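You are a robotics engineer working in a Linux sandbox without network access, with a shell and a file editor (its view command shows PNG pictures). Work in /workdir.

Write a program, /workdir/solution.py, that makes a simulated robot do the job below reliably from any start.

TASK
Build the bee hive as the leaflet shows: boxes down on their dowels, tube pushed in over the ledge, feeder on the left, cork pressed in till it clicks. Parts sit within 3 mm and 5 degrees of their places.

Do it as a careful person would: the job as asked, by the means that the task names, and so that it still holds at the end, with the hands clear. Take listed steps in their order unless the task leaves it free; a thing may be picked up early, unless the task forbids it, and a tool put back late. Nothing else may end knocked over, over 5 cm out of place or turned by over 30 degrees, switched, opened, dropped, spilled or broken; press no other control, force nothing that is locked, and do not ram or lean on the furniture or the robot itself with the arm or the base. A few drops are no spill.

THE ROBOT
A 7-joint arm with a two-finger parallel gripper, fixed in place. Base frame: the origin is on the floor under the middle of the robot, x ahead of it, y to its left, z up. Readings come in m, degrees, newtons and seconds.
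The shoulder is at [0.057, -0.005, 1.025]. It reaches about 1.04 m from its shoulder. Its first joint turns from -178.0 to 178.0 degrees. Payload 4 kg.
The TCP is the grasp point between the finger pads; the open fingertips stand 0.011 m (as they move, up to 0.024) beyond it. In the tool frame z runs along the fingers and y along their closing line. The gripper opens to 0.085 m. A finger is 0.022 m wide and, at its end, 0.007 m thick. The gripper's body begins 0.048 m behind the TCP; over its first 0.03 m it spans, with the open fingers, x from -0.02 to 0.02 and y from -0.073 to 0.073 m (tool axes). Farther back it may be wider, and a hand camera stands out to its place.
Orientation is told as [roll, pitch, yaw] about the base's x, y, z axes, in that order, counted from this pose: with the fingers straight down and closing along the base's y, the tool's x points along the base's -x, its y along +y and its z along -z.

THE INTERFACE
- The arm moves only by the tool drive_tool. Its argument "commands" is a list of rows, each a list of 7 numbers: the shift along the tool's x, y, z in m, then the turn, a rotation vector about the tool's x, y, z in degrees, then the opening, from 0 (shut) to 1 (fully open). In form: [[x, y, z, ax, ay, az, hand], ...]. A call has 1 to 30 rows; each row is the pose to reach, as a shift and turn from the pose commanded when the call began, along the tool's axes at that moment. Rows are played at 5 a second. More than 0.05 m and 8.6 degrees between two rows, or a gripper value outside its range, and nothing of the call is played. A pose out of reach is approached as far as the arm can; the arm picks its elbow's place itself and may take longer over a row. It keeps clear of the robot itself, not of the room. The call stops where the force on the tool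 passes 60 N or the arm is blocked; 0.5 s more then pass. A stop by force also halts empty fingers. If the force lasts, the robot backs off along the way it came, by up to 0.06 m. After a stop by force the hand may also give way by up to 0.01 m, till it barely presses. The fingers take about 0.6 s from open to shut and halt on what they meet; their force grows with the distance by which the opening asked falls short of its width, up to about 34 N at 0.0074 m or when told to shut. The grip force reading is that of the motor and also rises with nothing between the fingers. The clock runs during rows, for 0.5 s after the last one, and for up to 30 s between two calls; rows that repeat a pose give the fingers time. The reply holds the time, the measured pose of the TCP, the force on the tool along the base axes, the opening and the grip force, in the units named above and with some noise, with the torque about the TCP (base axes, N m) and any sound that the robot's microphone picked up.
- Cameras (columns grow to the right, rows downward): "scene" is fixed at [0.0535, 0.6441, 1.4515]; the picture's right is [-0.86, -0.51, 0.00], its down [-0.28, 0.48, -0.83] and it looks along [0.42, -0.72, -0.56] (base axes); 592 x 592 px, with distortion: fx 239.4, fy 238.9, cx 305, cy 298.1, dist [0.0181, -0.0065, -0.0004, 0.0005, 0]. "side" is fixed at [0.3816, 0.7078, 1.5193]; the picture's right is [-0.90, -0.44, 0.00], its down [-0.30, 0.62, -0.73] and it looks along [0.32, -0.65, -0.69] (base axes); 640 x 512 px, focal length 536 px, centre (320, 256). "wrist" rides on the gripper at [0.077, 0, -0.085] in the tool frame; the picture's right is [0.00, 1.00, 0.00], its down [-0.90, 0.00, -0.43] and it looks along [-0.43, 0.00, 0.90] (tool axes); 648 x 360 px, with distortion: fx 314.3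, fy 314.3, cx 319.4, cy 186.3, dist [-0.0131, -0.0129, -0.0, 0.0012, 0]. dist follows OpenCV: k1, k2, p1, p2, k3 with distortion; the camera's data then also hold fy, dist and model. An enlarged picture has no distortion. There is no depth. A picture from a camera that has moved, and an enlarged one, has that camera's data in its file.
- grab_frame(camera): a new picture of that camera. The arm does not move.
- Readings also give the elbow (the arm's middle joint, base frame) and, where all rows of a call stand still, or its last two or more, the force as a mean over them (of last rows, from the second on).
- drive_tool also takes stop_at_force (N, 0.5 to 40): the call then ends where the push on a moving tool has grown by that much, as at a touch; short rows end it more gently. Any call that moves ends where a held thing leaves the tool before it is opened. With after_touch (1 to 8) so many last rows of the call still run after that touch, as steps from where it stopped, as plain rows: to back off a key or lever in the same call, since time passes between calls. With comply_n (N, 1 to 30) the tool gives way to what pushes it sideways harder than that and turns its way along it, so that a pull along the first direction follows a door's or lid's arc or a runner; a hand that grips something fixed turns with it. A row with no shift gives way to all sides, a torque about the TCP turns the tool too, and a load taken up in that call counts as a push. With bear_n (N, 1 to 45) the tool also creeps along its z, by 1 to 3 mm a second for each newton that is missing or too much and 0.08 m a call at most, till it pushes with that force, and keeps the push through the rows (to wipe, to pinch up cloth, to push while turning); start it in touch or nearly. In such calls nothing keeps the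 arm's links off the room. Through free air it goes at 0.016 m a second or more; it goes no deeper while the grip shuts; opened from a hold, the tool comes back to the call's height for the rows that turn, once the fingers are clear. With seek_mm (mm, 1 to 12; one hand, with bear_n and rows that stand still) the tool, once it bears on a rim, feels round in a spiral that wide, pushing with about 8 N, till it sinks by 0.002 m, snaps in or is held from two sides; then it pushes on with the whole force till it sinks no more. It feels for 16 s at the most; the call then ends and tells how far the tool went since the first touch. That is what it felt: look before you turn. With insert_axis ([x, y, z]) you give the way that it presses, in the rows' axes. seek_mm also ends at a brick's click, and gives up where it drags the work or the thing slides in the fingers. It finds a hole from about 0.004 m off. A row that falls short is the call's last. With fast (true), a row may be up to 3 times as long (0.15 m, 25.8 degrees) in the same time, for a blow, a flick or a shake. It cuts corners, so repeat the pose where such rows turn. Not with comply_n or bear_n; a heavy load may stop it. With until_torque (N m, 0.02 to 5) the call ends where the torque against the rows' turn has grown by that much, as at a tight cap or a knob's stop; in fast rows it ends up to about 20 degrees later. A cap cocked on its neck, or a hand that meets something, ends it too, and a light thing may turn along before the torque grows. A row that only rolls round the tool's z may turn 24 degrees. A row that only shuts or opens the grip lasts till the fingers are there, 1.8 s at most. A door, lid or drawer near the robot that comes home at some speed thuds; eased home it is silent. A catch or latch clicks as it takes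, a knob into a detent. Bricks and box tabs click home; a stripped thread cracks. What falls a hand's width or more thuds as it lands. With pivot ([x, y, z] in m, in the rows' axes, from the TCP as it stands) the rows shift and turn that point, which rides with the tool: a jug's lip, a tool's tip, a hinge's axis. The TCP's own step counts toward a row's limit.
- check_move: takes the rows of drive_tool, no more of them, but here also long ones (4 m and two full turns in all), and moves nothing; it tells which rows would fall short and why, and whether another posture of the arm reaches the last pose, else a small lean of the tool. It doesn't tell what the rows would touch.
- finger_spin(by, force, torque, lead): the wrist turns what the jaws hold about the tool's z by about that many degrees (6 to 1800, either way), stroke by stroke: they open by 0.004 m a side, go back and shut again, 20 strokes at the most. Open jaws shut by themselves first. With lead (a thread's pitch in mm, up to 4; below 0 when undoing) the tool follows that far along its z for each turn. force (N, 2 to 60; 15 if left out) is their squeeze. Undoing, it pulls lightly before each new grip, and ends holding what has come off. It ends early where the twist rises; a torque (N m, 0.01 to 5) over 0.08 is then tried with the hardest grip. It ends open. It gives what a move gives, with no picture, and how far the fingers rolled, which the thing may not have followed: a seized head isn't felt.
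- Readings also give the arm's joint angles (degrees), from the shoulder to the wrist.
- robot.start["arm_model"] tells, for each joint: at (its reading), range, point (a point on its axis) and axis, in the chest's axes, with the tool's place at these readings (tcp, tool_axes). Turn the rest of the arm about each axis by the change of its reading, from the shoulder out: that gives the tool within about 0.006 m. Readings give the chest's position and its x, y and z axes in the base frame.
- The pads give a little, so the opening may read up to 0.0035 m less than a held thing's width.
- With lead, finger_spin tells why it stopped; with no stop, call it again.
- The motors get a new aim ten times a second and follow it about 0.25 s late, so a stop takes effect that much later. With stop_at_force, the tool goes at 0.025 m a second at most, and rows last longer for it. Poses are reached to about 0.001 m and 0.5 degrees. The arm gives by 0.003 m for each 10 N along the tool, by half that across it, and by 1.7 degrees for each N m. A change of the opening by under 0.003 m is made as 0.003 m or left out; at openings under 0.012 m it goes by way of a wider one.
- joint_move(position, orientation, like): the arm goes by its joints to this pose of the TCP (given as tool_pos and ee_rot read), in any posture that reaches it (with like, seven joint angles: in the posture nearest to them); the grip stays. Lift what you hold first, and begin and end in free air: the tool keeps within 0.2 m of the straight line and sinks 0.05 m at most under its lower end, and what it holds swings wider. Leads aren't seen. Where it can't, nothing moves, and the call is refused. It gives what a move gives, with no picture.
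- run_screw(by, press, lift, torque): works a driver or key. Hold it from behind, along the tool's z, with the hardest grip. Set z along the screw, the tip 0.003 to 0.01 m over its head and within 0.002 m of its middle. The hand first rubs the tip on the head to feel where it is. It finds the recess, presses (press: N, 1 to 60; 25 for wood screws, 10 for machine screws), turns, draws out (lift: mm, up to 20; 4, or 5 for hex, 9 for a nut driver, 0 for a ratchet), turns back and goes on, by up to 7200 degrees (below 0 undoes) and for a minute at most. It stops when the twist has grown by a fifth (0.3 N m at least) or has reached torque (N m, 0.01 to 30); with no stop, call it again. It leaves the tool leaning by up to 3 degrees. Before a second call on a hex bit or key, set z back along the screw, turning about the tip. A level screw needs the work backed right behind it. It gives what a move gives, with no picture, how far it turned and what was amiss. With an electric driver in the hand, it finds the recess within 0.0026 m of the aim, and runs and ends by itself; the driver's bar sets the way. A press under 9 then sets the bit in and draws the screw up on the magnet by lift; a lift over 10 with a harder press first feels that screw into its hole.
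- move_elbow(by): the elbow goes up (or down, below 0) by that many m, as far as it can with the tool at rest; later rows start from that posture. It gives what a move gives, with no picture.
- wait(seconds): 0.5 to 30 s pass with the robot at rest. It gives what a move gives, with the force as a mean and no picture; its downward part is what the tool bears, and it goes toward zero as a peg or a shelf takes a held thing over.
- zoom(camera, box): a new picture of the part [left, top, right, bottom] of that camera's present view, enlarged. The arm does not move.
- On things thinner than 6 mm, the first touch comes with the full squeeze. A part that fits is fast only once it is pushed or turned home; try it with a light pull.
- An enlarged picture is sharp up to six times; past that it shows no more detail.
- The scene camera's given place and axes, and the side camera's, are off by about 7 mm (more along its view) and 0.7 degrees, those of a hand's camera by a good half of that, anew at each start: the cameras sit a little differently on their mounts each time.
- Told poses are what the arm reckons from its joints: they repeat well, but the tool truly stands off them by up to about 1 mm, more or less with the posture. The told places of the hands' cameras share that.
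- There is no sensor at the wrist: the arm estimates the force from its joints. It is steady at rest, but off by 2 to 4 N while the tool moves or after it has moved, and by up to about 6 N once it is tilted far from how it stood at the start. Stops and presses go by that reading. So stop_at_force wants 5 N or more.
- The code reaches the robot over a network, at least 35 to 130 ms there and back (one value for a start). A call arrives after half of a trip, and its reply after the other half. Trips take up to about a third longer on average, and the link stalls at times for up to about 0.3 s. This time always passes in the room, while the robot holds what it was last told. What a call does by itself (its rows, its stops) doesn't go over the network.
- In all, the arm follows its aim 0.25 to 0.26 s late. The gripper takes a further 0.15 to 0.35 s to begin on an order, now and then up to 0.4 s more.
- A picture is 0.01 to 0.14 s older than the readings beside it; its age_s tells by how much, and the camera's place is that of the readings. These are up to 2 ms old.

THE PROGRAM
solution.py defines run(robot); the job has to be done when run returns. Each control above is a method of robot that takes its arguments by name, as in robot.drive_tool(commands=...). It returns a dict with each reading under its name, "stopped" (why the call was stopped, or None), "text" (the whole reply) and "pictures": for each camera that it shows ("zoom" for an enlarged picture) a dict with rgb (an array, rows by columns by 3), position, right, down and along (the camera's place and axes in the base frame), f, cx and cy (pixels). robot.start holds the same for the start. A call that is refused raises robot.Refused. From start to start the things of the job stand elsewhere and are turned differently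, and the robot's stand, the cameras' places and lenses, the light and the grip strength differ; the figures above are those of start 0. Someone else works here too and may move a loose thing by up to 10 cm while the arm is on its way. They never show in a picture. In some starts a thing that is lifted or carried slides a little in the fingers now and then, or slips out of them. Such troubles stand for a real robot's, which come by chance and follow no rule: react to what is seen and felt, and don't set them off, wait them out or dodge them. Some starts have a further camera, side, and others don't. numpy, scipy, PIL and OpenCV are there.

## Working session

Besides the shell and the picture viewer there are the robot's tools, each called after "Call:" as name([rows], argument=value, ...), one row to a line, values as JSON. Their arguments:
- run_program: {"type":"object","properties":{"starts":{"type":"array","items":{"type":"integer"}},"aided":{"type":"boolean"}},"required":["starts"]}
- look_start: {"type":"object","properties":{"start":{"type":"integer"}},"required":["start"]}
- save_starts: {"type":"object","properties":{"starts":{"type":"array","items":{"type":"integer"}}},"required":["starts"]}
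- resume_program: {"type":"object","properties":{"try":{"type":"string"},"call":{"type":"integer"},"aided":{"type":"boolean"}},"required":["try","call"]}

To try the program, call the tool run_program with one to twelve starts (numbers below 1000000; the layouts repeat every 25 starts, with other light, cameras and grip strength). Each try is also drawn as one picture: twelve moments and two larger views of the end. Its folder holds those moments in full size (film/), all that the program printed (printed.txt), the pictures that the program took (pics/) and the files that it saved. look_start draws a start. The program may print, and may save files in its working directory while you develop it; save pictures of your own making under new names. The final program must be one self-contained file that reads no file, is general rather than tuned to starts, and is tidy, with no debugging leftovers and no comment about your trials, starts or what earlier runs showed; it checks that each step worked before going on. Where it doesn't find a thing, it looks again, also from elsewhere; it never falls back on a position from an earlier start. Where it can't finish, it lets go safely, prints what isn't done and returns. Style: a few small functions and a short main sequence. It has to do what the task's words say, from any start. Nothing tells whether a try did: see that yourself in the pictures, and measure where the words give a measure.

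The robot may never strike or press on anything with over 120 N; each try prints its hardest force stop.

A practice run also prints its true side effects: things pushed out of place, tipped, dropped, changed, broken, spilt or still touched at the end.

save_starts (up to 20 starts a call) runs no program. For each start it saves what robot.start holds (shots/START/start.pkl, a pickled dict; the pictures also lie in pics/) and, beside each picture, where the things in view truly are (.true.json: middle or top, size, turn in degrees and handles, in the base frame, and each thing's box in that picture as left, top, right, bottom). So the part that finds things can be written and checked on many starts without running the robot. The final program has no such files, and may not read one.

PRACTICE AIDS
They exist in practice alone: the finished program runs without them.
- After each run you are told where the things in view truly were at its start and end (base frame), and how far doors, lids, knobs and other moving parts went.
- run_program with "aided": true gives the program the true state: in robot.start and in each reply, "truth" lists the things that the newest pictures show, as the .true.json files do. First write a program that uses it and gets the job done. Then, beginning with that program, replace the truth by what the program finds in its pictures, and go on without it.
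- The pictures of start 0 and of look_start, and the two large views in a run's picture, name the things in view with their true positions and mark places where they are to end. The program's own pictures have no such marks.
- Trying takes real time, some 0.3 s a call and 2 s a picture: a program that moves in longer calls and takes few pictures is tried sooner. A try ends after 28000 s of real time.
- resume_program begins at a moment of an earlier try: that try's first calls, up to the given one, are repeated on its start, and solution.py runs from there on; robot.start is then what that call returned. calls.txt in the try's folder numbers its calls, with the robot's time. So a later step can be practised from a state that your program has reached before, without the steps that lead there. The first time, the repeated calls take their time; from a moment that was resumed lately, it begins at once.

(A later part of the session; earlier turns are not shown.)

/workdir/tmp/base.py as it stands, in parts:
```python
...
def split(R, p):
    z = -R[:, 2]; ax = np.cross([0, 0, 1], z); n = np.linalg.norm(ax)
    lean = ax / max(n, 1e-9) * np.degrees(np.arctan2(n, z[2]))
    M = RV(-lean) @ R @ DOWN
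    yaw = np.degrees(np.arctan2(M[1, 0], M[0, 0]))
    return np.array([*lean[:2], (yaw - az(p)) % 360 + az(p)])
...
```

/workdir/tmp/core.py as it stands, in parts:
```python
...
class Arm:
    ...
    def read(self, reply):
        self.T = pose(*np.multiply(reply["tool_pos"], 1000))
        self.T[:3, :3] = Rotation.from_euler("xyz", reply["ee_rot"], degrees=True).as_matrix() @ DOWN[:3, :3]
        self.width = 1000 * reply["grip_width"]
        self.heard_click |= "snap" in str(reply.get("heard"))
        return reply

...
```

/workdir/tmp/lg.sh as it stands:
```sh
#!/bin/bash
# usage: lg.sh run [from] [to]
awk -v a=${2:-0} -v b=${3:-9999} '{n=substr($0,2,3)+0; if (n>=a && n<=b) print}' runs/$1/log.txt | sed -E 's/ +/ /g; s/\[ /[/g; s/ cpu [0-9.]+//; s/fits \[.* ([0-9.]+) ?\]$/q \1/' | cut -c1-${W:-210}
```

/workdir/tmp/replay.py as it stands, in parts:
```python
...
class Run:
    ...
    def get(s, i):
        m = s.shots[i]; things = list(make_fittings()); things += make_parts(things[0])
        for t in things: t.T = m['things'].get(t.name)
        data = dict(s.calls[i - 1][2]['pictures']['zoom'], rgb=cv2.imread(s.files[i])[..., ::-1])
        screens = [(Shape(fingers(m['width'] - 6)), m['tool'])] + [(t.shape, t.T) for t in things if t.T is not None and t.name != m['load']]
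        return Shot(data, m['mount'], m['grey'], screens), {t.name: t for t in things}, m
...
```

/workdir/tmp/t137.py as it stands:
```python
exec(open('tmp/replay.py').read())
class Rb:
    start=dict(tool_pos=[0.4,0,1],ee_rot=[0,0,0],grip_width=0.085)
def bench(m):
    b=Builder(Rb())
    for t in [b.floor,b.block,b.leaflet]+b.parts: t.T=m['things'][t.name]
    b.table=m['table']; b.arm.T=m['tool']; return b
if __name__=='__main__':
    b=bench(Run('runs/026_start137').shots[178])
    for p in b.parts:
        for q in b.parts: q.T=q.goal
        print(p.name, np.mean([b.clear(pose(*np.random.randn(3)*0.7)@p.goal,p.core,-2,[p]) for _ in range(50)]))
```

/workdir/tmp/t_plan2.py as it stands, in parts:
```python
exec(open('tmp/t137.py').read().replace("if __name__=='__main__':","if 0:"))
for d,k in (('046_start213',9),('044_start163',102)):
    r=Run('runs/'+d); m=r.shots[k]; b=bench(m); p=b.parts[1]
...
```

```bash
cd /workdir && python3 -c "
import cv2,numpy as np
ims=[cv2.imread('runs/049_start172/'+n) for n in ['v004_scan.jpg','v005_identify.jpg','v006_identify.jpg','v009_face.jpg','v015_face.jpg','v025_scan.jpg']]
print([i.shape for i in ims])
ims=[cv2.resize(i,(648,360)) for i in ims]
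cv2.imwrite('tmp/a.png',np.vstack([np.hstack(ims[i:i+2]) for i in range(0,6,2)]))"; cat runs/049_start172/printed.txt | head -30; grep -h "^\[.*calibrate" runs/0[2-4]*/log.txt | sed -E 's/ +/ /g' | cut -c1-200 | awk 'NR%8==0' | head -40
```

```text
[(359, 648, 3), (359, 648, 3), (359, 648, 3), (359, 648, 3), (359, 648, 3), (359, 648, 3)]
nest box: not found: lower honey box, upper honey box
nest box: not found: lower honey box, upper honey box
nest box: not found: upper honey box
nest box: not found: lower honey box, upper honey box
nest box: not found: upper honey box
nest box: not found: lower honey box, upper honey box
nest box: not found: upper honey box
nest box: not found: upper honey box
Not done: nest box, entrance tube, brood box, lower honey box, upper honey box, lid, cork, feeder, the cork's click
built 0 calls 846 time 3952.0 cpu 3509
[ 22 44] calibrate ('mount', array([ 3.69, 1.77, 4.46, -0.08, -0.04, 0.09]), 'floor', array([569.28, 89.67, 770.81, 0. , 0. , -0.19])) fits [0.92 0.92 1. ] cpu 13.2
[ 22 46] calibrate ('mount', array([-2.51, -1.33, -5.32, -0.2 , -0.09, 0.25]), 'floor', array([619.9 , 40.01, 769.19, 0. , 0. , -0.18])) fits [1. 1. 1.] cpu 13.9
[ 22 44] calibrate ('mount', array([ 1.65, -2.68, -5.63, -0.05, 0.06, 0.31]), 'floor', array([570.93, 89.73, 770.7 , 0. , 0. , -0.2 ])) fits [1. 1. 1.] cpu 11.1
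[ 22 47] calibrate ('mount', array([ 2.13, 0.88, -8.16, 0.09, -0.12, 0.28]), 'floor', array([670.03, 40.6 , 770.83, 0. , 0. , -0.52])) fits [1. 1. 1.] cpu 14.8
[ 22 44] calibrate ('mount', array([-2.52, -0.95, 6.43, 0.04, 0.15, -0. ]), 'floor', array([620.37, -9.09, 770.07, 0. , 0. , 0.5 ])) fits [0.99 0.99 1. ] cpu 13.0
[ 23 48] calibrate ('mount', array([ 1.02, 1.12, -1.01, -0.15, 0.13, 0.09]), 'floor', array([618.72, 140.35, 770.32, 0. , 0. , -0.22])) fits [0.98 0.98 1. ] cpu 15.7
[ 23 46] calibrate ('mount', array([ 3.24, -0.97, -2.74, -0.6 , 0.04, 0.31]), 'floor', array([619.69, 89.03, 771.04, 0. , 0. , -0.53])) fits [0.99 1. 1. ] cpu 15.4
[ 23 47] calibrate ('mount', array([-2.56, -0.27, 2.25, 0.23, 0.02, 0.49]), 'floor', array([720.41, 39.33, 770.27, 0. , 0. , -0.13])) fits [1. 1. 1.] cpu 14.8
[ 22 46] calibrate ('mount', array([-0.46, 2.22, 0.77, -0.44, 0.22, 0.17]), 'floor', array([569.36, -59.92, 769.03, 0. , 0. , 0.23])) fits [1. 1. 1.] cpu 13.4
[ 22 44] calibrate ('mount', array([ 3.29, -0.26, 3.62, -0.04, -0.08, 0.09]), 'floor', array([620.11, 40.44, 770.88, 0. , 0. , -0.17])) fits [1. 1. 1.] cpu 13.5
[ 22 46] calibrate ('mount', array([ 3.37, -0.94, 1.47, 0.17, -0.12, 0.26]), 'floor', array([668.59, 38.66, 770.34, 0. , 0. , -0.18])) fits [1. 1. 1.] cpu 15.1
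[ 22 47] calibrate ('mount', array([-0.79, -2.67, -2.12, -0.23, 0.07, 0.07]), 'floor', array([620.05, -11.4 , 770.94, 0. , 0. , -0.06])) fits [1. 1. 1.] cpu 15.8
```

View /workdir/tmp/a.png

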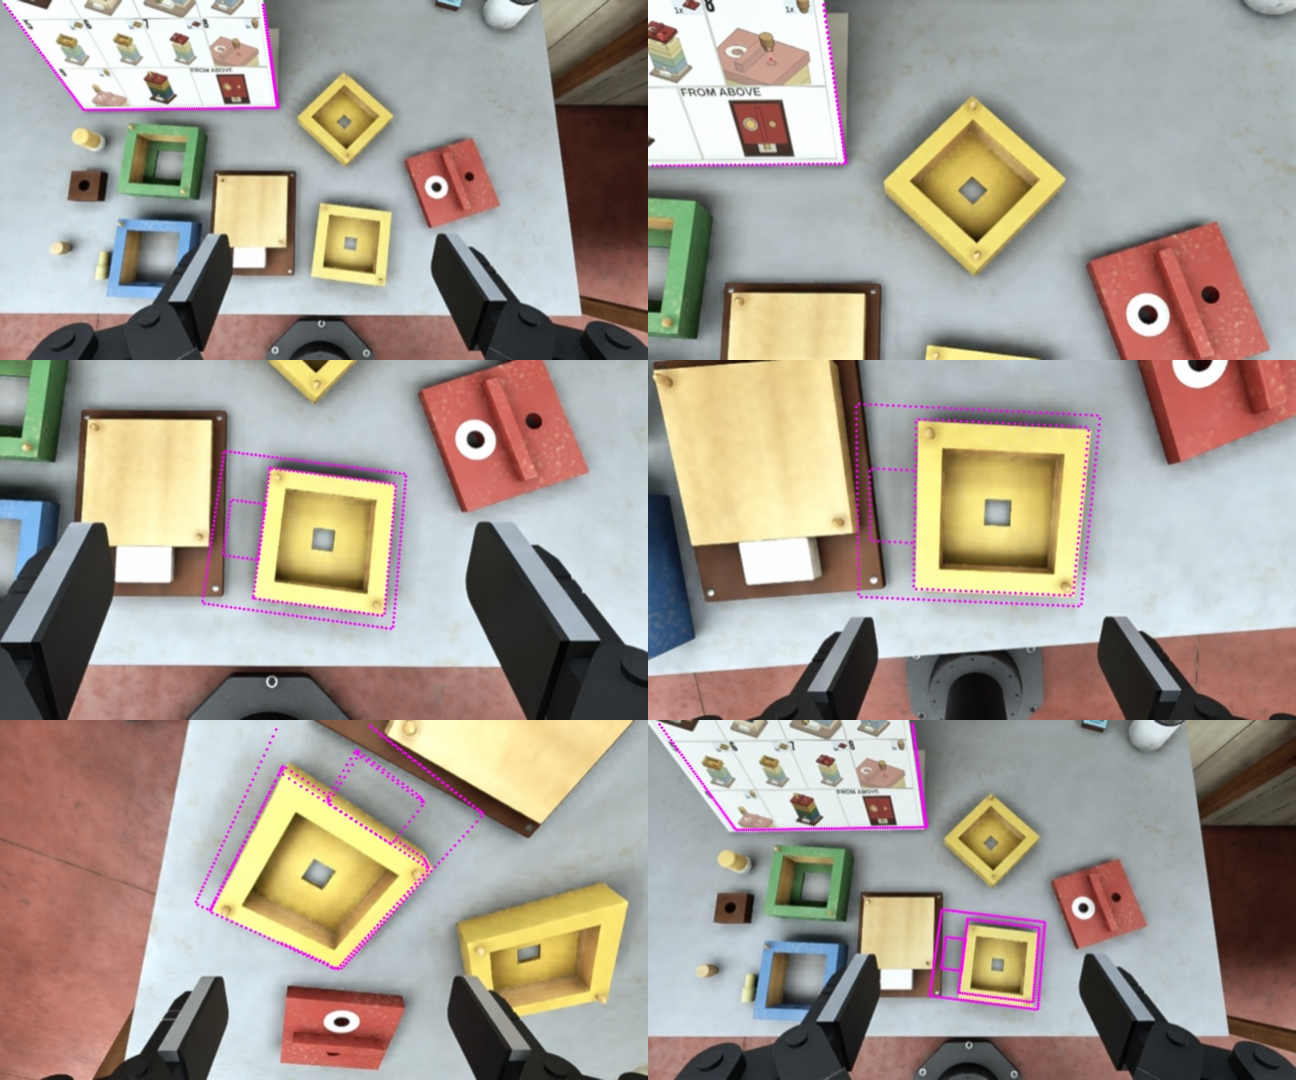

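```bash
cd /workdir && cat > tmp/t_floor.py <<'E'
import glob,re,numpy as np
T,F=[],[]
for f in sorted(glob.glob('runs/0[12345]*/log.txt')):
    L=open(f).read().split('\n')
    rec=[]
    for l in L:
        m=re.search(r'recognise floor board \[\s*(-?\d+)\.\s+(-?\d+)\.\] level \d+ ([\d.]+)',l)
        if m: rec.append([float(x) for x in m.groups()])
        m=re.search(r"calibrate .*'floor', array\(\[\s*([-\d.]+)\s*,\s*([-\d.]+)",l)
        if m:
            c=np.array([float(x) for x in m.groups()])
            for x,y,q in rec: (T if np.hypot(x-c[0],y-c[1])<70 else F).append((q,f.split('/')[1]))
            break
T.sort();F.sort()
print(len(T),T[:15]); print(len(F),F[-15:])
E
python3 tmp/t_floor.py; tmp/lg.sh 049_start177 | grep -v recognise | head -60; cat runs/049_start177/printed.txt
```

```text
121 [(0.63, '049_start172'), (0.71, '024_start112'), (0.73, '043_start162'), (0.81, '019_start10'), (0.81, '026_start137'), (0.82, '020_start37'), (0.84, '024_start122'), (0.84, '026_start135'), (0.86, '019_start22'), (0.86, '020_start34'), (0.86, '027_start147'), (0.88, '043_start160'), (0.89, '021_start60'), (0.89, '033_start9'), (0.9, '017_start9')]
174 [(0.56, '019_start22'), (0.56, '019_start23'), (0.56, '024_start123'), (0.56, '043_start167'), (0.56, '049_start176'), (0.57, '017_start4'), (0.57, '019_start16'), (0.57, '020_start45'), (0.57, '024_start120'), (0.57, '026_start143'), (0.57, '049_start170'), (0.58, '019_start18'), (0.58, '020_start42'), (0.58, '024_start122'), (0.58, '027_start147')]
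[22 47] calibrate ('mount', array([-0.79, -2.67, -2.12, -0.23, 0.07, 0.07]), 'floor', array([620.05, -11.4 , 770.94, 0. , 0. , -0.06])) q 1.
[37 90] locate nest box at [521.58 221.62 740.98 -0.04 0.03 -2.44] off goal [-98.72 232.91 -29.96 -0.04 0.03 -2.38] err [-0.4 -1.36 1.48] yawerr -0.4 tilt 0 q 0.99
[38 90] check_neighbours [0.82] fits [0.82]
[38 90] plan nest box final True grasp 0 w20 pick 0.0 [519. 162. 790. -0. 0. 178.] place 0.0 [620. -71. 820. 0. 0. 180.] fits []
[47 118] pick width 19.9 q 0.96
[52 124] check_hold change [0.2 0.55 0.21 0.15 0.15 0.09] off goal [0.23 0.15 31.04 0.15 -0.25 0.07] w 19.9 err [0.14 -1.33 0.47] yawerr 0.0 tilt 0 q 0.9
[54 128] check_hold change [0.07 0.02 -0.05 -0.03 -0.06 -0.08] off goal [0.52 -0.07 16.35 -0.08 0. -0.25] w 19.9 err [0.57 -1.42 0.78] yawerr -0.3 tilt 0 q 0.91
[55 135] drive_tool {'stop_at_force': 8} pos [0.6201, -0.0709, 0.8198] F [0.7, -0.3, -1.6] M [-0.12, 0.11, 0.01] w 0.0199 STOP stopped in row 22: touch as the tool got
[62 144] locate nest box at [619.98 -11.86 770.54 -0.2 -0.09 -0.35] off goal [-0.06 -0.46 -0.4 -0.2 -0.09 -0.29] err [-0.07 -1.75 1.04] yawerr -0.4 tilt 0 q 0.92
[65 150] locate entrance tube at [590.05 334.89 751.52 -119.12 15.98 119.11] off goal [-43.25 346.63 -11.9 0.17 23.35 178.29] err [0.97 -1.25 1.52] yawerr -0.3 tilt 15 q 0.98
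[66 150] check_neighbours [0.97] fits [0.97]
[66 150] plan entrance tube final True grasp 10 w21 pick 0.0 [551. 346. 767. -0. -0. 165.] place 9.6 [535. -11. 812. -0. -0. 180.] fits []
[71 164] pick TROUBLE it has been moved q 0.05
[76 172] locate TROUBLE it is not where it was q 0.15
[83 192] locate entrance tube at [634.24 276.96 751.68 -81.87 60.21 81.83] off goal [-43.36 288.97 -56.45 0.27 106.13 145.26] err [0.49 -1.22 0.67] yawerr 0.3 tilt 46 q 0.93
[84 192] check_neighbours [0.95 0.98] q 0.98
[84 192] plan TROUBLE there is no way to take it fits []
[88 229] locate entrance tube at [633.77 277.08 751.45 -81.88 60.16 81.88] off goal [-43.59 289.08 -55.97 0.3 106.06 145.3 ] err [-0. -1.11 0.45] yawerr -179.3 tilt 46 q 0.9
[89 229] check_neighbours [0.95 0.98] q 0.98
[89 229] plan TROUBLE there is no way to take it fits []
[92 267] locate entrance tube at [634.11 276.63 751.67 -81.95 60.13 81.93] off goal [-43.37 288.64 -56.31 0.28 105.97 145.37] err [0.31 -1.57 0.67] yawerr 0.5 tilt 46 q 0.9
[93 267] check_neighbours [0.77 0.96] q 0.96
[93 267] plan TROUBLE there is no way to take it fits []
[95 303] locate entrance tube at [633.85 276.84 751.66 -81.96 60.11 81.95] off goal [-43.38 288.84 -56.05 0.29 105.94 145.39] err [0.04 -1.37 0.66] yawerr 0.5 tilt 46 q 0.9
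[96 303] check_neighbours [0.81 0.95] q 0.95
[96 303] plan TROUBLE there is no way to take it fits []
[99 343] locate entrance tube at [634.08 277.26 751.68 -81.9 60.19 81.86] off goal [-43.35 289.27 -56.28 0.26 106.09 145.3 ] err [0.32 -0.93 0.67] yawerr 0.4 tilt 46 q 0.94
[100 343] check_neighbours [0.94 0.97] q 0.97
[100 343] plan TROUBLE there is no way to take it fits []
[104 382] locate entrance tube at [633.74 276.93 751.43 -81.87 60.17 81.87] off goal [-43.61 288.94 -55.95 0.3 106.09 145.28] err [-0.02 -1.26 0.43] yawerr -179.1 tilt 46 q 0.82
[105 382] check_neighbours [0.97] fits [0.97]
[105 382] plan TROUBLE there is no way to take it fits []
entrance tube: it has been moved
entrance tube: it is not where it was
entrance tube: there is no way to take it
entrance tube: there is no way to take it
entrance tube: there is no way to take it
entrance tube: there is no way to take it
entrance tube: there is no way to take it
entrance tube: there is no way to take it
Not done: entrance tube, brood box, lower honey box, upper honey box, lid, cork, feeder, the cork's click
built 1 calls 107 time 414.1 cpu 274
```

```bash
cd /workdir && tmp/lg.sh 049_start175 | grep -v recognise | head -60; cat runs/049_start175/printed.txt
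```

```text
[23 51] calibrate ('mount', array([-3.93, -4.56, -2.11, -0.24, -0.31, -0.1 ]), 'floor', array([669. , -10.1 , 770.35, 0. , 0. , 0.12])) q 1.
[41 110] locate nest box at [594.98 199.19 740.38 -0.07 -0.01 96.28] off goal [-73.59 209.44 -29.97 -0.07 -0.01 96.16] err [-1.05 -0.79 0.88] yawerr 0.3 tilt 0 q 0.98
[42 110] check_neighbours [0.89 0.88] q 0.89
[42 110] plan nest box final True grasp 0 w20 pick 0.2 [535. 193. 789. -0. -0. 276.] place 0.0 [669. 50. 819. -0. 0. 180.] fits []
[51 139] pick width 20.1 q 0.95
[55 145] check_hold change [-0.78 0.28 0.38 0.05 0. -0.06] off goal [-0.98 -0.46 31.04 0.15 0.2 0.04] w 20.1 err [-0.87 -0.64 0.89] yawerr 0.2 tilt 0 q 0.99
[57 148] check_hold change [-0.3 -0.08 -0.01 0.06 0.04 0.08] off goal [0.08 0.46 15.68 0.21 0.15 0.07] w 20.1 err [-0.84 -0.75 0.53] yawerr 0.2 tilt 0 q 1.
[58 156] drive_tool {'stop_at_force': 8} pos [0.6701, 0.0502, 0.8194] F [-0.7, -0.3, -1.9] M [0.07, -0.3, 0.08] w 0.0201 STOP stopped in row 23: touch as the tool got
[65 165] locate nest box at [669.2 -9.97 770.05 -0.33 -0.18 0.04] off goal [0.2 0.13 -0.3 -0.33 -0.18 -0.07] err [-0.9 0.2 0.55] yawerr 0.0 tilt 0 q 0.91
[68 170] locate entrance tube at [557. 349.63 751.03 110.15 29.9 -110.19] off goal [-42.12 359.79 67.99 0.16 -47. 173.38] err [-0.43 -0.52 1.04] yawerr -179.6 tilt 15 q 0.97
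[69 170] check_neighbours [0.9] fits [0.9]
[69 170] plan entrance tube final True grasp 10 w21 pick 0.0 [522. 329. 767. -0. 0. 210.] place 9.6 [585. -10. 811. -0. -0. 180.] fits []
[78 190] pick width 21.1 q 0.96
[91 222] locate entrance tube at [576.92 113.27 751.1 121.89 10.94 -121.93] off goal [-43.46 123.41 48.24 0.27 -15.99 178.95] err [-0.66 -0.36 0.11] yawerr -179.7 tilt 7 q 0.98
[92 222] check_neighbours [] fits []
[92 222] plan entrance tube final False grasp 13 w52 pick 0.5 [551. 109. 763. -0. 0. 100.] place 46.5 [595. 200. 763. -0. -0. 315.] fits []
[101 249] pick width 52.1 q 0.98
[106 267] check_hold change [0.48 -0.09 3.93 0.11 0.01 -0.17] off goal [-27.28 192.01 48.88 -100.05 101.3 42.19] w 52.1 err [-0.55 -0.55 -0.12] yawerr 90.4 tilt 8 q 0.89
[108 269] check_hold change [0.43 -0.13 -0.44 0.05 0. -0.1 ] off goal [-37.23 191.71 48.44 -100.72 101.07 41.74] w 52.1 err [0.05 -0.03 -0.09] yawerr 90.0 tilt 7 q 0.95
[109 273] drive_tool {'stop_at_force': 6} pos [0.596, 0.1995, 0.7663] F [-0.5, -0.4, 0.2] M [0.02, -0.2, 0.06] w 0.0521 STOP stopped in row 11: touch as the tool got
[116 285] locate entrance tube at [578.55 178.91 751.2 -35.13 84.95 35.12] off goal [-42.99 189.06 46.57 -0.57 -166.31 -68.7 ] err [-1.05 -0.72 0.19] yawerr -0.1 tilt 24 q 0.97
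[117 285] check_neighbours [] fits []
[117 285] plan entrance tube final True grasp 10 w21 pick 4.1 [607. 208. 767. -0. 0. 45.] place 9.6 [585. -10. 811. -0. -0. 180.] fits []
[127 309] pick width 21.5 q 0.96
[132 333] check_hold change [-2.11 0.27 8.92 -0. -0.01 -0. ] off goal [-8.75 -0.13 39.83 -0.17 0.22 179.98] w 20.8 err [-10.69 -0.02 1.41] yawerr -51.0 tilt 45 q 0.64
[134 336] check_hold change [0.34 0.02 0.59 -0. -0.01 -0.04] off goal [-2.57 -0.68 34.47 -1.25 0.16 -179.92] w 20.8 err [-10.34 -0.64 1.02] yawerr -152.8 tilt 45 q 0.62
[136 338] check_hold change [0.18 -0.04 0.37 0. -0.02 -0.02] off goal [-1.83 -0.46 33.94 1.44 -0.03 179.97] w 20.8 err [-9.81 -0.38 0.82] yawerr -163.6 tilt 45 q 0.62
[138 340] check_hold change [0.32 0.08 1.43 -0. -0.02 -0.02] off goal [-0.96 -0.13 33.11 0.05 -0.05 179.98] w 20.8 err [-8.99 -0.05 0.29] yawerr -72.9 tilt 46 q 0.62
[140 342] check_hold change [-0.51 -0.2 0.58 0. -0.04 -0. ] off goal [-0.23 0.16 32.87 0.27 -0.06 179.97] w 20.8 err [-9.75 -0.75 0.08] yawerr -98.8 tilt 46 q 0.65
[141 348] drive_tool {'stop_at_force': 14} pos [0.5895, -0.009, 0.832] F [-1.0, -0.6, -0.2] M [0.12, -0.16, 0.01] w 0.0208 STOP stopped in row 23: touch as the tool got
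[142 349] drive_tool {} pos [0.5894, -0.0092, 0.831] F [-2.8, 0.4, -0.5] M [0.11, -0.2, 0.06] w 0.0317 heard: thud
[148 357] locate TROUBLE it is not where it was q 0.67
[215 597] locate TROUBLE not found: entrance tube q 0.95
[289 856] locate TROUBLE not found: entrance tube q 0.97
[363 1116] locate TROUBLE not found: entrance tube q 1.
[436 1387] locate TROUBLE not found: entrance tube q 0.99
[514 1639] locate TROUBLE not found: entrance tube q 1.
[589 1885] locate TROUBLE not found: entrance tube q 0.98
[664 2153] locate TROUBLE not found: entrance tube q 1.
DROP entrance tube at [-46. 108. -26.] w 0.0 -> [(array([-117.,  119.,  -19.]), 7)]
entrance tube: dropped on purpose
entrance tube: it is not where it was
entrance tube: not found: entrance tube
entrance tube: not found: entrance tube
entrance tube: not found: entrance tube
entrance tube: not found: entrance tube
entrance tube: not found: entrance tube
entrance tube: not found: entrance tube
entrance tube: not found: entrance tube
Not done: entrance tube, brood box, lower honey box, upper honey box, lid, cork, feeder, the cork's click
built 1 calls 666 time 2169.4 cpu 1556
```

```bash
cd /workdir && ls runs/049_start175 | sed -n 1,90p | tr '\n' ' '; python3 -c "
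import cv2,numpy as np,glob
fs=[glob.glob('runs/049_start175/v%03d_*.jpg'%n)[0] for n in (116,132,134,140)]+[glob.glob('runs/049_start177/v%03d_*.jpg'%n)[0] for n in (83,84)]
ims=[cv2.resize(cv2.imread(f),(648,360)) for f in fs]
cv2.imwrite('tmp/a.png',np.vstack([np.hstack(ims[i:i+2]) for i in range(0,6,2)]))"
```

```text
calls.pkl calls.txt film film.png log.txt pics printed.txt solution.py v004_scan.jpg v005_identify.jpg v006_identify.jpg v007_identify.jpg v010_face.jpg v013_face.jpg v016_face.jpg v020_face.jpg v023_face.jpg v026_scan.jpg v027_identify.jpg v028_identify.jpg v029_identify.jpg v030_identify.jpg v031_identify.jpg v032_identify.jpg v033_identify.jpg v034_identify.jpg v035_identify.jpg v036_identify.jpg v037_identify.jpg v038_identify.jpg v041_face.jpg v042_check_neighbours.jpg v047_pick.jpg v055_check_hold.jpg v057_check_hold.jpg v065_face.jpg v068_face.jpg v069_check_neighbours.jpg v074_pick.jpg v087_scan.jpg v088_identify.jpg v091_face.jpg v092_check_neighbours.jpg v097_pick.jpg v106_check_hold.jpg v108_check_hold.jpg v116_face.jpg v117_check_neighbours.jpg v123_pick.jpg v132_check_hold.jpg v134_check_hold.jpg v136_check_hold.jpg v138_check_hold.jpg v140_check_hold.jpg v148_face.jpg v151_scan.jpg v152_identify.jpg v153_identify.jpg v156_scan.jpg v157_identify.jpg v158_identify.jpg v159_identify.jpg v160_identify.jpg v161_identify.jpg v162_identify.jpg v163_identify.jpg v166_scan.jpg v167_identify.jpg v168_identify.jpg v169_identify.jpg v170_identify.jpg v171_identify.jpg v172_identify.jpg v173_identify.jpg v176_scan.jpg v177_identify.jpg v180_scan.jpg v181_identify.jpg v182_identify.jpg v183_identify.jpg v186_scan.jpg v187_identify.jpg v188_identify.jpg v191_scan.jpg v192_identify.jpg v193_identify.jpg v194_identify.jpg v197_scan.jpg v198_identify.jpg v199_identify.jpg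 
```

View /workdir/tmp/a.png

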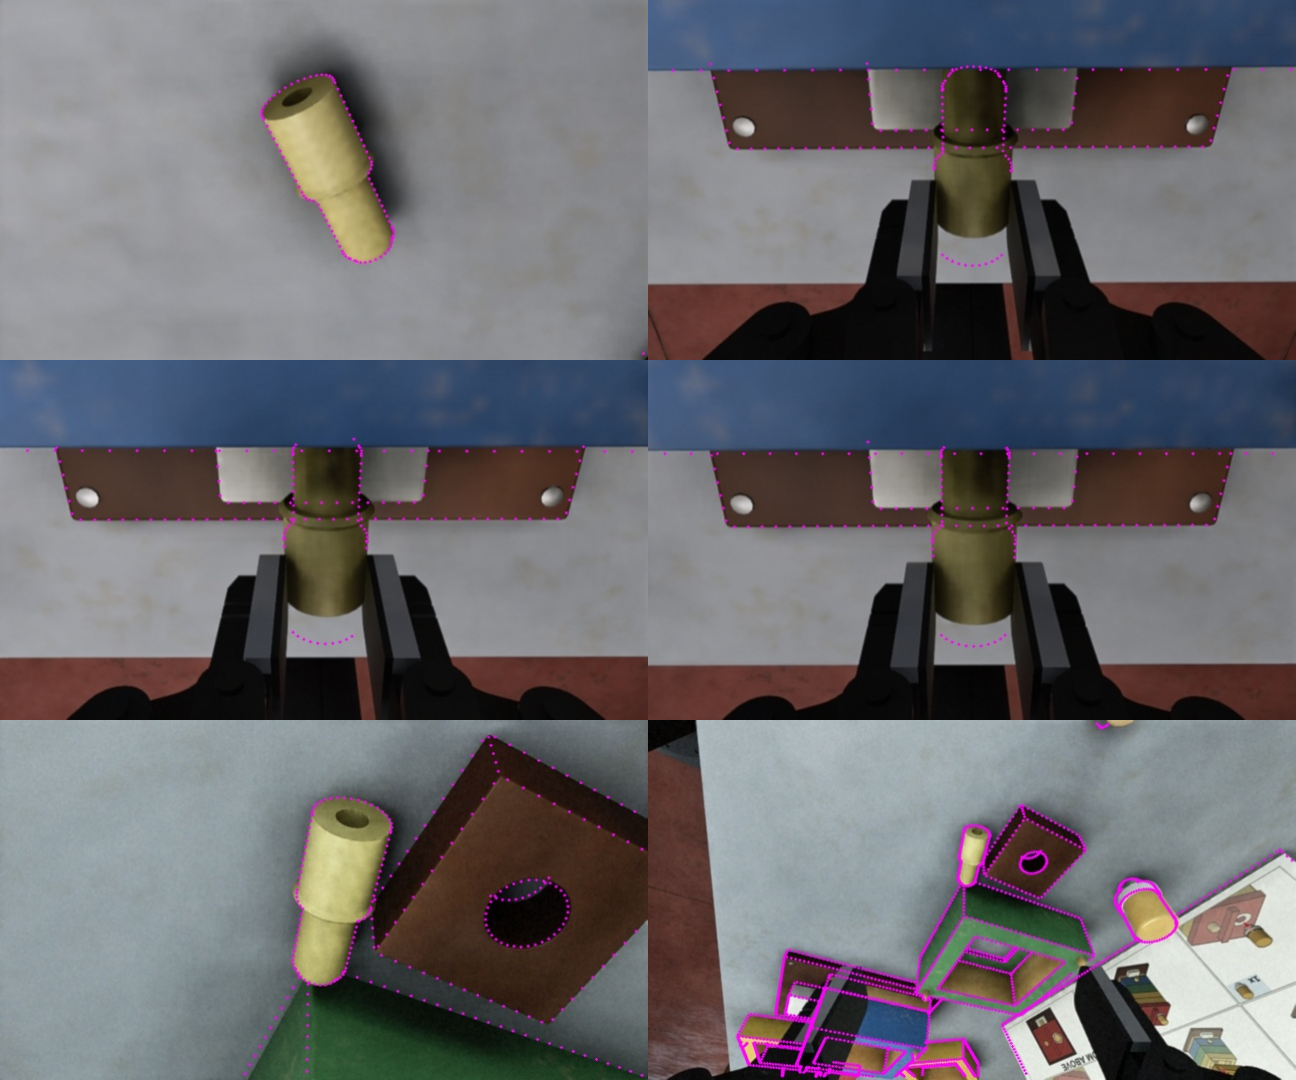

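```bash
cd /workdir && cat > tmp/t175.py <<'E'
exec(open('tmp/replay.py').read())
r=Run('runs/049_start175')
for i in range(116,149):
    n,kw,k=r.calls[i-1]
    t=[(np.round(np.array(t['centre'])*1000,1),t['yaw'],t['tilt'],t.get('size')) for t in k.get('truth') or [] if 'tube' in t['name']]
    print(i,n,len(kw.get('commands',[])),k.get('tool_pos'),k.get('ee_rot'),k.get('wrist_force'),k.get('grip_width'),t)
E
python3 tmp/t175.py; cat > tmp/t177.py <<'E'
src=open('tmp/t_plan2.py').read().replace("(('046_start213',9),('044_start163',102))","(('049_start177',88),)")
exec(src)
E
python3 tmp/t177.py | cut -c1-260
```

```text
116 zoom 0 None None None None [(array([598., 198., 751.]), 135.0, 24, [0.022, 0.052, 0.022])]
117 zoom 0 None None None None [(array([598., 198., 751.]), 135.0, 24, [0.022, 0.052, 0.022])]
118 drive_tool 3 [0.623, 0.2096, 0.9132] [-0.4, -12.1, -159.6] [0.0, -1.4, -0.2] 0.0317 [(array([598., 198., 751.]), 135.0, 24, [0.022, 0.052, 0.022])]
119 drive_tool 22 [0.6074, 0.2081, 0.9105] [0.1, 0.5, 51.6] [-0.1, -0.8, 0.5] 0.0317 [(array([598., 198., 751.]), 135.0, 24, [0.022, 0.052, 0.022])]
120 drive_tool 1 [0.6071, 0.2071, 0.9098] [0.1, 0.0, 45.0] [-0.1, -1.2, -0.4] 0.0317 [(array([598., 198., 751.]), 135.0, 24, [0.022, 0.052, 0.022])]
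121 drive_tool 3 [0.6073, 0.2071, 0.8169] [0.1, 0.0, 45.0] [-0.9, 0.8, 0.3] 0.0317 [(array([598., 198., 751.]), 135.0, 24, [0.022, 0.052, 0.022])]
122 drive_tool 3 [0.607, 0.2073, 0.8173] [0.0, 0.0, 45.1] [-0.9, 0.6, 0.0] 0.0317 [(array([598., 198., 751.]), 135.0, 24, [0.022, 0.052, 0.022])]
123 zoom 0 None None None None [(array([598., 198., 751.]), 135.0, 24, [0.022, 0.052, 0.022])]
124 drive_tool 11 [0.6074, 0.2087, 0.7672] [-0.4, 0.1, 44.6] [-0.6, -1.0, 0.7] 0.0317 [(array([598., 198., 751.]), 135.0, 24, [0.022, 0.052, 0.022])]
125 drive_tool 3 [0.6068, 0.2082, 0.7674] [0.0, 0.0, 44.6] [-0.4, -0.7, -0.3] 0.0317 [(array([598., 198., 751.]), 135.0, 24, [0.022, 0.052, 0.022])]
126 drive_tool 3 [0.6068, 0.2082, 0.7674] [0.0, 0.0, 44.6] [-0.5, -0.7, -0.4] 0.0215 [(array([597., 199., 752.]), 135.0, 31, [0.022, 0.052, 0.022])]
127 drive_tool 4 [0.6074, 0.2074, 0.7971] [0.0, 0.0, 44.6] [0.1, -1.0, -0.9] 0.0215 [(array([598., 198., 781.]), 135.0, 31, [0.022, 0.052, 0.022])]
128 drive_tool 23 [0.5711, 0.2174, 0.7776] [0.2, 0.0, 116.4] [-0.5, -0.2, -0.8] 0.0208 [(array([581., 197., 751.]), -146.0, 45, [0.022, 0.052, 0.022])]
129 drive_tool 23 [0.546, 0.1529, 0.7768] [0.5, 0.1, -179.8] [-0.5, -0.4, -0.8] 0.0208 [(array([569., 153., 750.]), -84.0, 45, [0.022, 0.052, 0.022])]
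130 drive_tool 23 [0.5465, -0.0094, 0.8105] [0.3, 0.3, 179.9] [-0.1, -0.5, -0.4] 0.0208 [(array([570., -10., 785.]), -86.0, 45, [0.022, 0.052, 0.022])]
131 drive_tool 3 [0.5468, -0.0096, 0.811] [0.3, 0.3, 179.9] [-0.3, -0.4, -0.1] 0.0208 [(array([570., -10., 785.]), -86.0, 45, [0.022, 0.052, 0.022])]
132 zoom 0 None None None None [(array([570., -10., 785.]), -86.0, 45, [0.022, 0.052, 0.022])]
133 drive_tool 4 [0.5522, -0.0102, 0.8184] [0.4, -0.6, -179.9] [-7.5, -1.4, -0.3] 0.0208 [(array([575., -10., 792.]), -84.0, 45, [0.022, 0.052, 0.022])]
134 zoom 0 None None None None [(array([575., -10., 792.]), -84.0, 45, [0.022, 0.052, 0.022])]
135 drive_tool 3 [0.5526, -0.01, 0.8196] [0.3, -0.7, -180.0] [-10.4, -2.1, -1.3] 0.0208 [(array([575., -10., 793.]), -84.0, 45, [0.022, 0.052, 0.022])]
136 zoom 0 None None None None [(array([575., -10., 793.]), -84.0, 45, [0.022, 0.052, 0.022])]
137 drive_tool 3 [0.5527, -0.0096, 0.8213] [0.3, 0.2, 180.0] [-14.8, -0.5, 1.3] 0.0208 [(array([575., -10., 794.]), -82.0, 46, [0.022, 0.052, 0.022])]
138 zoom 0 None None None None [(array([575., -10., 794.]), -82.0, 46, [0.022, 0.052, 0.022])]
139 drive_tool 3 [0.5535, -0.0095, 0.8227] [0.3, 0.1, 180.0] [-16.7, -1.2, 3.3] 0.0208 [(array([576.,  -9., 795.]), -80.0, 46, [0.022, 0.052, 0.022])]
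140 zoom 0 None None None None [(array([576.,  -9., 795.]), -80.0, 46, [0.022, 0.052, 0.022])]
141 drive_tool 30 [0.5895, -0.009, 0.832] [0.3, 0.4, 180.0] [-1.0, -0.6, -0.2] 0.0208 [(array([585.,  -9., 809.]), -53.0, 63, [0.022, 0.052, 0.022])]
142 drive_tool 3 [0.5894, -0.0092, 0.831] [0.3, 0.3, 180.0] [-2.8, 0.4, -0.5] 0.0317 [(array([300., -18.,  34.]), -1.0, 86, [0.022, 0.052, 0.022])]
143 drive_tool 4 [0.5498, -0.009, 0.8311] [0.3, 0.4, 180.0] [0.0, 0.2, -0.1] 0.0317 [(array([262.,   3.,  11.]), 89.0, 170, [0.022, 0.052, 0.022])]
144 drive_tool 3 [0.5498, -0.0094, 0.9105] [0.3, 0.5, 180.0] [-0.2, -0.9, 0.0] 0.0317 [(array([262.,   3.,  11.]), 89.0, 170, [0.022, 0.052, 0.022])]
145 drive_tool 4 [0.6321, -0.0094, 0.9666] [0.1, -12.0, 178.9] [0.1, -0.9, 0.5] 0.0317 [(array([262.,   3.,  11.]), 89.0, 170, [0.022, 0.052, 0.022])]
146 drive_tool 3 [0.6312, -0.01, 0.967] [0.1, -12.0, 178.8] [-0.3, -0.3, 0.4] 0.0317 [(array([262.,   3.,  11.]), 89.0, 170, [0.022, 0.052, 0.022])]
147 drive_tool 3 [0.6311, -0.0099, 0.967] [0.1, -12.0, 179.3] [-0.4, -0.7, -0.3] 0.0851 [(array([262.,   3.,  11.]), 89.0, 170, [0.022, 0.052, 0.022])]
148 zoom 0 None None None None [(array([262.,   3.,  11.]), 89.0, 170, [0.022, 0.052, 0.022])]
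049_start177 [626.49 301.78 751.67] [-0.3   0.95 -0.  ]
starts 0 skew 0 ends 6 stops 0
   [   0.    0.   48.   -0. -150.   -0.] 21.0 17 False False False ['feede+brood+tab-33', 'feede+brood+tab-39', 'feede+brood+tab-39']
   [   0.    0.   44.   -0. -150.   -0.] 21.0 20 False False False ['feede+brood+tab-33', 'feede+brood+tab-39', 'feede+brood+tab-39']
   [   0.    0.   44.   -0. -135.   -0.] 21.0 34 False False False ['feede+brood+tab0', 'feede+brood+tab-6', 'feede+brood+tab-6']
   [   0.    0.   42.   -0. -135.   -0.] 21.0 34 False False False ['feede+brood+tab0', 'feede+brood+tab-6', 'feede+brood+tab-6']
   [   0.    0.   42.   -0. -135.   -0.] 21.0 35 False False False ['feede+brood+tab1', 'feede+brood+tab-6', 'feede+brood+tab-6']
   [   0.    0.   42.   -0. -135.   -0.] 21.0 35 False False False ['feede+brood+tab1', 'feede+brood+tab-6', 'feede+brood+tab-6']
   [   3.    0.   41.   -0. -120.   -0.] 21.0 31 False False False ['feede+brood', 'feede+brood+tab-2', 'feede+brood+tab-2']
   [   3.    0.   40.   -0. -120.   -0.] 21.0 32 False False False ['feede+brood', 'feede+brood+tab-2', 'feede+brood+tab-2']
   [   5.    0.   40.   -0. -105.   -0.] 21.0 19 False False False ['feede', 'feede+tab-2', 'feede+tab-2']
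   [   5.    0.   38.   -0. -105.   -0.] 21.0 19 False False False ['feede', 'feede+tab-2', 'feede+tab-2']
   [   2.    0.   38.   -0. -105.   -0.] 21.0 39 False False False ['feede', 'feede+tab1', 'feede+tab1']
   [   2.    0.   40.   -0. -105.   -0.] 21.0 39 False False False ['feede', 'feede+tab1', 'feede+tab1']
   [  8.   0.  37.  -0. -90.  -0.] 21.0 10 False False False ['feede', 'feede+tab-2']
   [  8.   0.  40.  -0. -90.  -0.] 21.0 10 False False True ['feede', 'feede+tab-2']
   [  5.   0.  38.  -0. -90.  -0.] 21.0 21 False False False ['feede', 'feede+tab1']
   [  5.   0.  40.  -0. -90.  -0.] 21.0 21 False False True ['feede', 'feede+tab1']
   [  5.   0.  36.   0. -75.   0.] 21.0 19 False False False ['feede', 'feede+tab-7', 'feede+tab-2']
   [  5.   0.  40.   0. -75.   0.] 21.0 20 False False True ['feede', 'feede+tab-7', 'feede+tab-2']
   [  2.   0.  34.   0. -75.   0.] 21.0 39 False False False ['feede', 'feede+tab-5', 'feede+tab1']
   [  2.   0.  40.   0. -75.   0.] 21.0 40 False False True ['feede', 'feede+tab-5', 'feede+tab1']
   [  2.   0.  32.   0. -60.   0.] 21.0 31 False False False ['feede', 'feede+tab-7', 'feede+tab-2']
   [  2.   0.  40.   0. -60.   0.] 21.0 33 False False False ['feede', 'feede+tab-7', 'feede+tab-2']
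   [  0.   0.  30.   0. -45.   0.] 21.0 34 False False False ['feede+tab-13', 'feede+tab-8', 'feede+tab-3']
   [  0.   0.  38.   0. -45.   0.] 21.0 34 False False False ['feede+tab-13', 'feede+tab-8', 'feede+tab-3']
   [  0.   0.  30.   0. -45.   0.] 21.0 35 False False False ['feede+tab-13', 'feede+tab-7', 'feede+tab-2']
   [  0.   0.  38.   0. -45.   0.] 21.0 35 False False False ['feede+tab-13', 'feede+tab-7', 'feede+tab-2']
   [  0.   0.  26.   0. -30.   0.] 21.0 17 False False False ['feede+tab-4']
   [ 0.  0. 27.  0. 30.  0.] 21.0 17 False False False ['feede+tab-39']
   [-0.  0. 30.  0. 45.  0.] 21.0 34 False False False ['feede+tab-16', 'feede+tab-12', 'feede+tab-7']
   [-0.  0. 38.  0. 45.  0.] 21.0 34 False False False ['feede+tab-16', 'feede+tab-12', 'feede+tab-7']
   [ 0.  0. 30.  0. 45.  0.] 21.0 35 False False False ['feede+tab-16', 'feede+tab-12', 'feede+tab-6']
   [ 0.  0. 38.  0. 45.  0.] 21.0 35 False False False ['feede+tab-16', 'feede+tab-12', 'feede+tab-6']
   [-2.  0. 32.  0. 60.  0.] 21.0 31 False False False ['feede+tab-7', 'feede+tab-2', 'feede']
   [-2.  0. 40.  0. 60.  0.] 21.0 33 False False False ['feede+tab-7', 'feede+tab-2', 'feede']
   [-5.  0. 36.  0. 75.  0.] 21.0 19 False False False ['feede+tab-7', 'feede+tab-2', 'feede']
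   [-5.  0. 40.  0. 75.  0.] 21.0 20 False False True ['feede+tab-7', 'feede+tab-2', 'feede']
   [-2.  0. 34.  0. 75.  0.] 21.0 39 False False False ['feede+tab-5', 'feede+tab1', 'feede']
   [-2.  0. 40.  0. 75.  0.] 21.0 40 False False True ['feede+tab-5', 'feede+tab1', 'feede']
   [-8.  0. 37.  0. 90.  0.] 21.0 10 False False False ['feede+tab-2', 'feede']
   [-8.  0. 40.  0. 90.  0.] 21.0 10 False False False ['feede+tab-2', 'feede']
   [-5.  0. 38.  0. 90.  0.] 21.0 21 False False False ['feede+tab1', 'feede']
   [-5.  0. 40.  0. 90.  0.] 21.0 21 False False False ['feede+tab1', 'feede']
   [ -5.   0.  40.   0. 105.   0.] 21.0 19 False False False ['feede+tab-2', 'feede', 'feede+tab-2']
   [ -5.   0.  38.   0. 105.   0.] 21.0 19 False False False ['feede+tab-2', 'feede', 'feede+tab-2']
   [ -2.   0.  38.   0. 105.   0.] 21.0 39 False False False ['feede+tab1', 'feede', 'feede+tab1']
   [ -2.   0.  40.   0. 105.   0.] 21.0 39 False False False ['feede+tab1', 'feede', 'feede+tab1']
   [ -3.   0.  41.   0. 120.   0.] 21.0 31 False False False ['feede+tab-2', 'feede', 'feede+tab-2']
   [ -3.   0.  40.   0. 120.   0.] 21.0 32 False False False ['feede+tab-2', 'feede', 'feede+tab-2']
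   [ -0.   0.  44.   0. 135.   0.] 21.0 34 False False False ['feede+brood+tab-3', 'feede+brood', 'feede+brood+tab-3']
   [ -0.   0.  42.   0. 135.   0.] 21.0 34 False False False ['feede+brood+tab-3', 'feede+brood', 'feede+brood+tab-3']
   [  0.   0.  42.   0. 135.   0.] 21.0 35 False False False ['feede+brood+tab-2', 'feede+brood', 'feede+brood+tab-2']
   [  0.   0.  42.   0. 135.   0.] 21.0 35 False False False ['feede+brood+tab-2', 'feede+brood', 'feede+brood+tab-2']
   [  0.   0.  48.   0. 150.   0.] 21.0 17 False False False ['feede+brood+tab-4', 'feede+brood+tab2', 'feede+brood+tab-4']
   [  0.   0.  44.   0. 150.   0.] 21.0 20 False False False ['feede+brood+tab-4', 'feede+brood+tab2', 'feede+brood+tab-4']
```

```bash
cd /workdir && cat > tmp/t_hold.py <<'E'
import glob,re,numpy as np
rows=[]
for f in sorted(glob.glob('runs/0[2345]*/log.txt')):
    if f<'runs/019': continue
    part=None; first=False
    for l in open(f):
        m=re.search(r'\] plan (\w+ ?\w*) final (\w+) grasp \d+ w(\d+)',l)
        if m: part=m.group(1); first=True; fin=m.group(2); w=m.group(3)
        m=re.search(r'check_hold change \[(.*?)\].*w ([\d.]+) (?:err \[(.*?)\])?.*fits \[(.*?)\]',l)
        if m and part in('entrance tube','cork','feeder'):
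            ch=np.array(m.group(1).split(),float); err=np.array(m.group(3).split(),float) if m.group(3) else np.full(3,np.nan)
            q=float(m.group(4).split()[-1])
            rows.append((part,f.split('/')[1],l[1:4],first,w,fin,ch,err,q)); first=False
for p in('entrance tube','cork','feeder'):
    R=[r for r in rows if r[0]==p]
    q=np.array([r[-1] for r in R]); print(p,len(R),np.percentile(q,[0,1,3,10,50]).round(2))
    for r in R:
        if r[-1]<0.72 or np.linalg.norm(r[7])>3 or np.linalg.norm(r[6][:3])>4.5: print('   ',r[1],r[2],r[3],r[4],r[5],r[6].round(1),r[7].round(1),r[8])
E
python3 tmp/t_hold.py | cut -c1-170
```

```text
entrance tube 300 [0.48 0.62 0.73 0.8  0.9 ]
    021_start60 116 True 21 True [ 1.   0.1 -0.4 -0.  -0.1 -0.1] [-0.   0.5  3.4] 0.9
    026_start134 130 True 21 True [-0.1 -0.  -0.8  0.  -0.   0.1] [1.5 1.  2.6] 0.94
    026_start139  95 False 21 True [-0.2  0.2 -0.2 -0.   0.   0. ] [ 0.3 -0.3  0.6] 0.7
    027_start154  82 False 21 True [-0.3  0.   0.3 -0.  -0.   0.1] [-1.7  0.2 -0.4] 0.71
    043_start167 141 True 52 False [-0.2  0.3  1.3 -0.  -0.   0. ] [ 0.1 -0.4  3.5] 0.48
    045_start167  18 True 21 True [-0.6  0.1  5.1 -0.  -0.  -0. ] [ 0.7 -0.7  1.5] 0.97
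    049_start175 132 True 21 True [-2.1  0.3  8.9 -0.  -0.  -0. ] [-10.7  -0.    1.4] 0.64
    049_start175 134 False 21 True [ 0.3  0.   0.6 -0.  -0.  -0. ] [-10.3  -0.6   1. ] 0.62
    049_start175 136 False 21 True [ 0.2 -0.   0.4  0.  -0.  -0. ] [-9.8 -0.4  0.8] 0.62
    049_start175 138 False 21 True [ 0.3  0.1  1.4 -0.  -0.  -0. ] [-9.  -0.   0.3] 0.62
    049_start175 140 False 21 True [-0.5 -0.2  0.6  0.  -0.  -0. ] [-9.8 -0.8  0.1] 0.65
    049_start176 143 True 52 False [ 0.9  0.5  9.4 -0.1 -0.   0.2] [0.2 0.4 0.2] 0.93
cork 217 [0.82 0.86 0.88 0.92 0.97]
    020_start31 239 True 25 True [ 0.7 -0.8  5.2  0.   0.  -0. ] [-0.4  0.2  1.2] 0.98
    020_start38 267 False 25 True [ 0.9 -0.  -1.9 -0.   0.  -0. ] [-1.2 -2.   2.2] 0.98
    024_start122 230 False 25 True [-0.1 -0.3 -0.2 -0.  -0.  -0. ] [-0.8  1.2  2.8] 0.97
    049_start169 289 False 25 False [ 0.2  0.3 -0.2  0.  -0.1  0. ] [-2.  -1.3  2. ] 0.89
    049_start170 276 True 25 False [-0.5 -0.1 -0.3  0.   0.   0. ] [-0.  -0.3  3.1] 1.0
    049_start170 278 False 25 False [-0.3 -0.2 -0.4  0.   0.   0. ] [0.4 0.1 3. ] 1.0
    049_start170 300 True 25 False [ 0.8  0.3  1.3  0.   0.1 -0. ] [0.1 2.2 2.4] 1.0
    049_start170 302 False 25 False [ 0.4 -0.1 -0.1  0.   0.1 -0. ] [-0.5  1.7  2.9] 1.0
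    049_start170 327 True 25 True [ 0.4 -0.5 -0.4  0.   0.  -0. ] [0.1 0.4 3.2] 0.95
feeder 207 [0.62 0.67 0.69 0.74 0.86]
    020_start29 295 True 34 True [-2.6  0.6  3.6 -0.  -0.5 -0. ] [-0.2 -0.7  1. ] 0.91
    020_start37 297 False 34 True [-0.3 -0.2  0.2 -0.  -0.2 -0. ] [-0.7  0.5  1. ] 0.69
    021_start52 406 True 34 True [-0.1 -0.4  1.3  0.   0.2 -0. ] [-0.7  0.9  0.6] 0.69
    021_start52 408 False 34 True [ 0.1  0.2  0.2  0.   0.3 -0. ] [-0.4  1.   1. ] 0.7
    021_start61 516 False 34 True [-0.5  0.2  0.7 -0.   0.3  0. ] [-0.7 -0.5  0.4] 0.71
    021_start61 518 False 34 True [-0.3 -0.   0.1  0.   0.3 -0. ] [-0.2  0.   0.1] 0.69
    024_start112 296 False 34 True [ 0.1  0.1  0.  -0.  -0.1 -0. ] [-0.6 -1.4 -0.4] 0.71
    024_start116 320 True 34 True [-2.2 -0.   4.8 -0.1  0.1 -0. ] [-1.2 -0.4  0.2] 0.83
    025_start127 502 True 34 True [ 0.9 -0.1  2.3  0.   0.4 -0.1] [0.6 1.4 0.7] 0.7
    025_start128 300 False 34 True [-0.1 -0.1 -0.4 -0.   0.  -0. ] [-0.8 -2.1 -0.3] 0.71
    026_start139 399 True 60 False [ 0.2  0.3  4.8 -0.1 -0.   0.1] [-0.  -0.5  0.8] 0.82
    026_start139 446 False 34 True [-0.6 -0.   0.8  0.1  0.2 -0.1] [ 0.  -0.1  0. ] 0.67
    026_start139 448 False 34 True [-0.1  0.2  0.2  0.1  0.1 -0.1] [ 0.  -0.4  0.1] 0.62
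    027_start145 357 True 60 False [-1.7 -0.1  5.8 -0.  -0.   0.1] [-0.3  0.7 -0.8] 0.8
    027_start152 281 True 34 True [-0.3  0.2  1.   0.  -0.3  0. ] [-0.4  0.7  0.2] 0.64
    027_start155 279 True 34 True [-2.2  0.7  4.   0.1  0.1  0. ] [ 0.4 -1.4 -1.8] 0.84
    033_start201 291 True 34 True [-0.3 -0.8  2.1 -0.  -0.  -0. ] [-0.8 -0.1  0. ] 0.69
    049_start168 410 False 34 True [ 0.   0.1  0.4  0.   0.2 -0. ] [ 0.2 -0.2  0.4] 0.7
    049_start170 367 True 34 True [ 0.3  0.1  0.2 -0.   0.4  0. ] [-0.7  2.4  1.9] 0.82
    049_start170 369 False 34 True [-0.4 -0.   0.  -0.   0.5  0. ] [-0.5  2.4  1.8] 0.82
    049_start174 403 True 34 True [-0.8  0.2  0.7 -0.   0.4  0. ] [-0.1  0.4 -0. ] 0.71
    049_start174 405 False 34 True [ 4.2  0.1  2.1  0.1  0.2 -0.1] [-0.5 -0.5  0.8] 0.75
```

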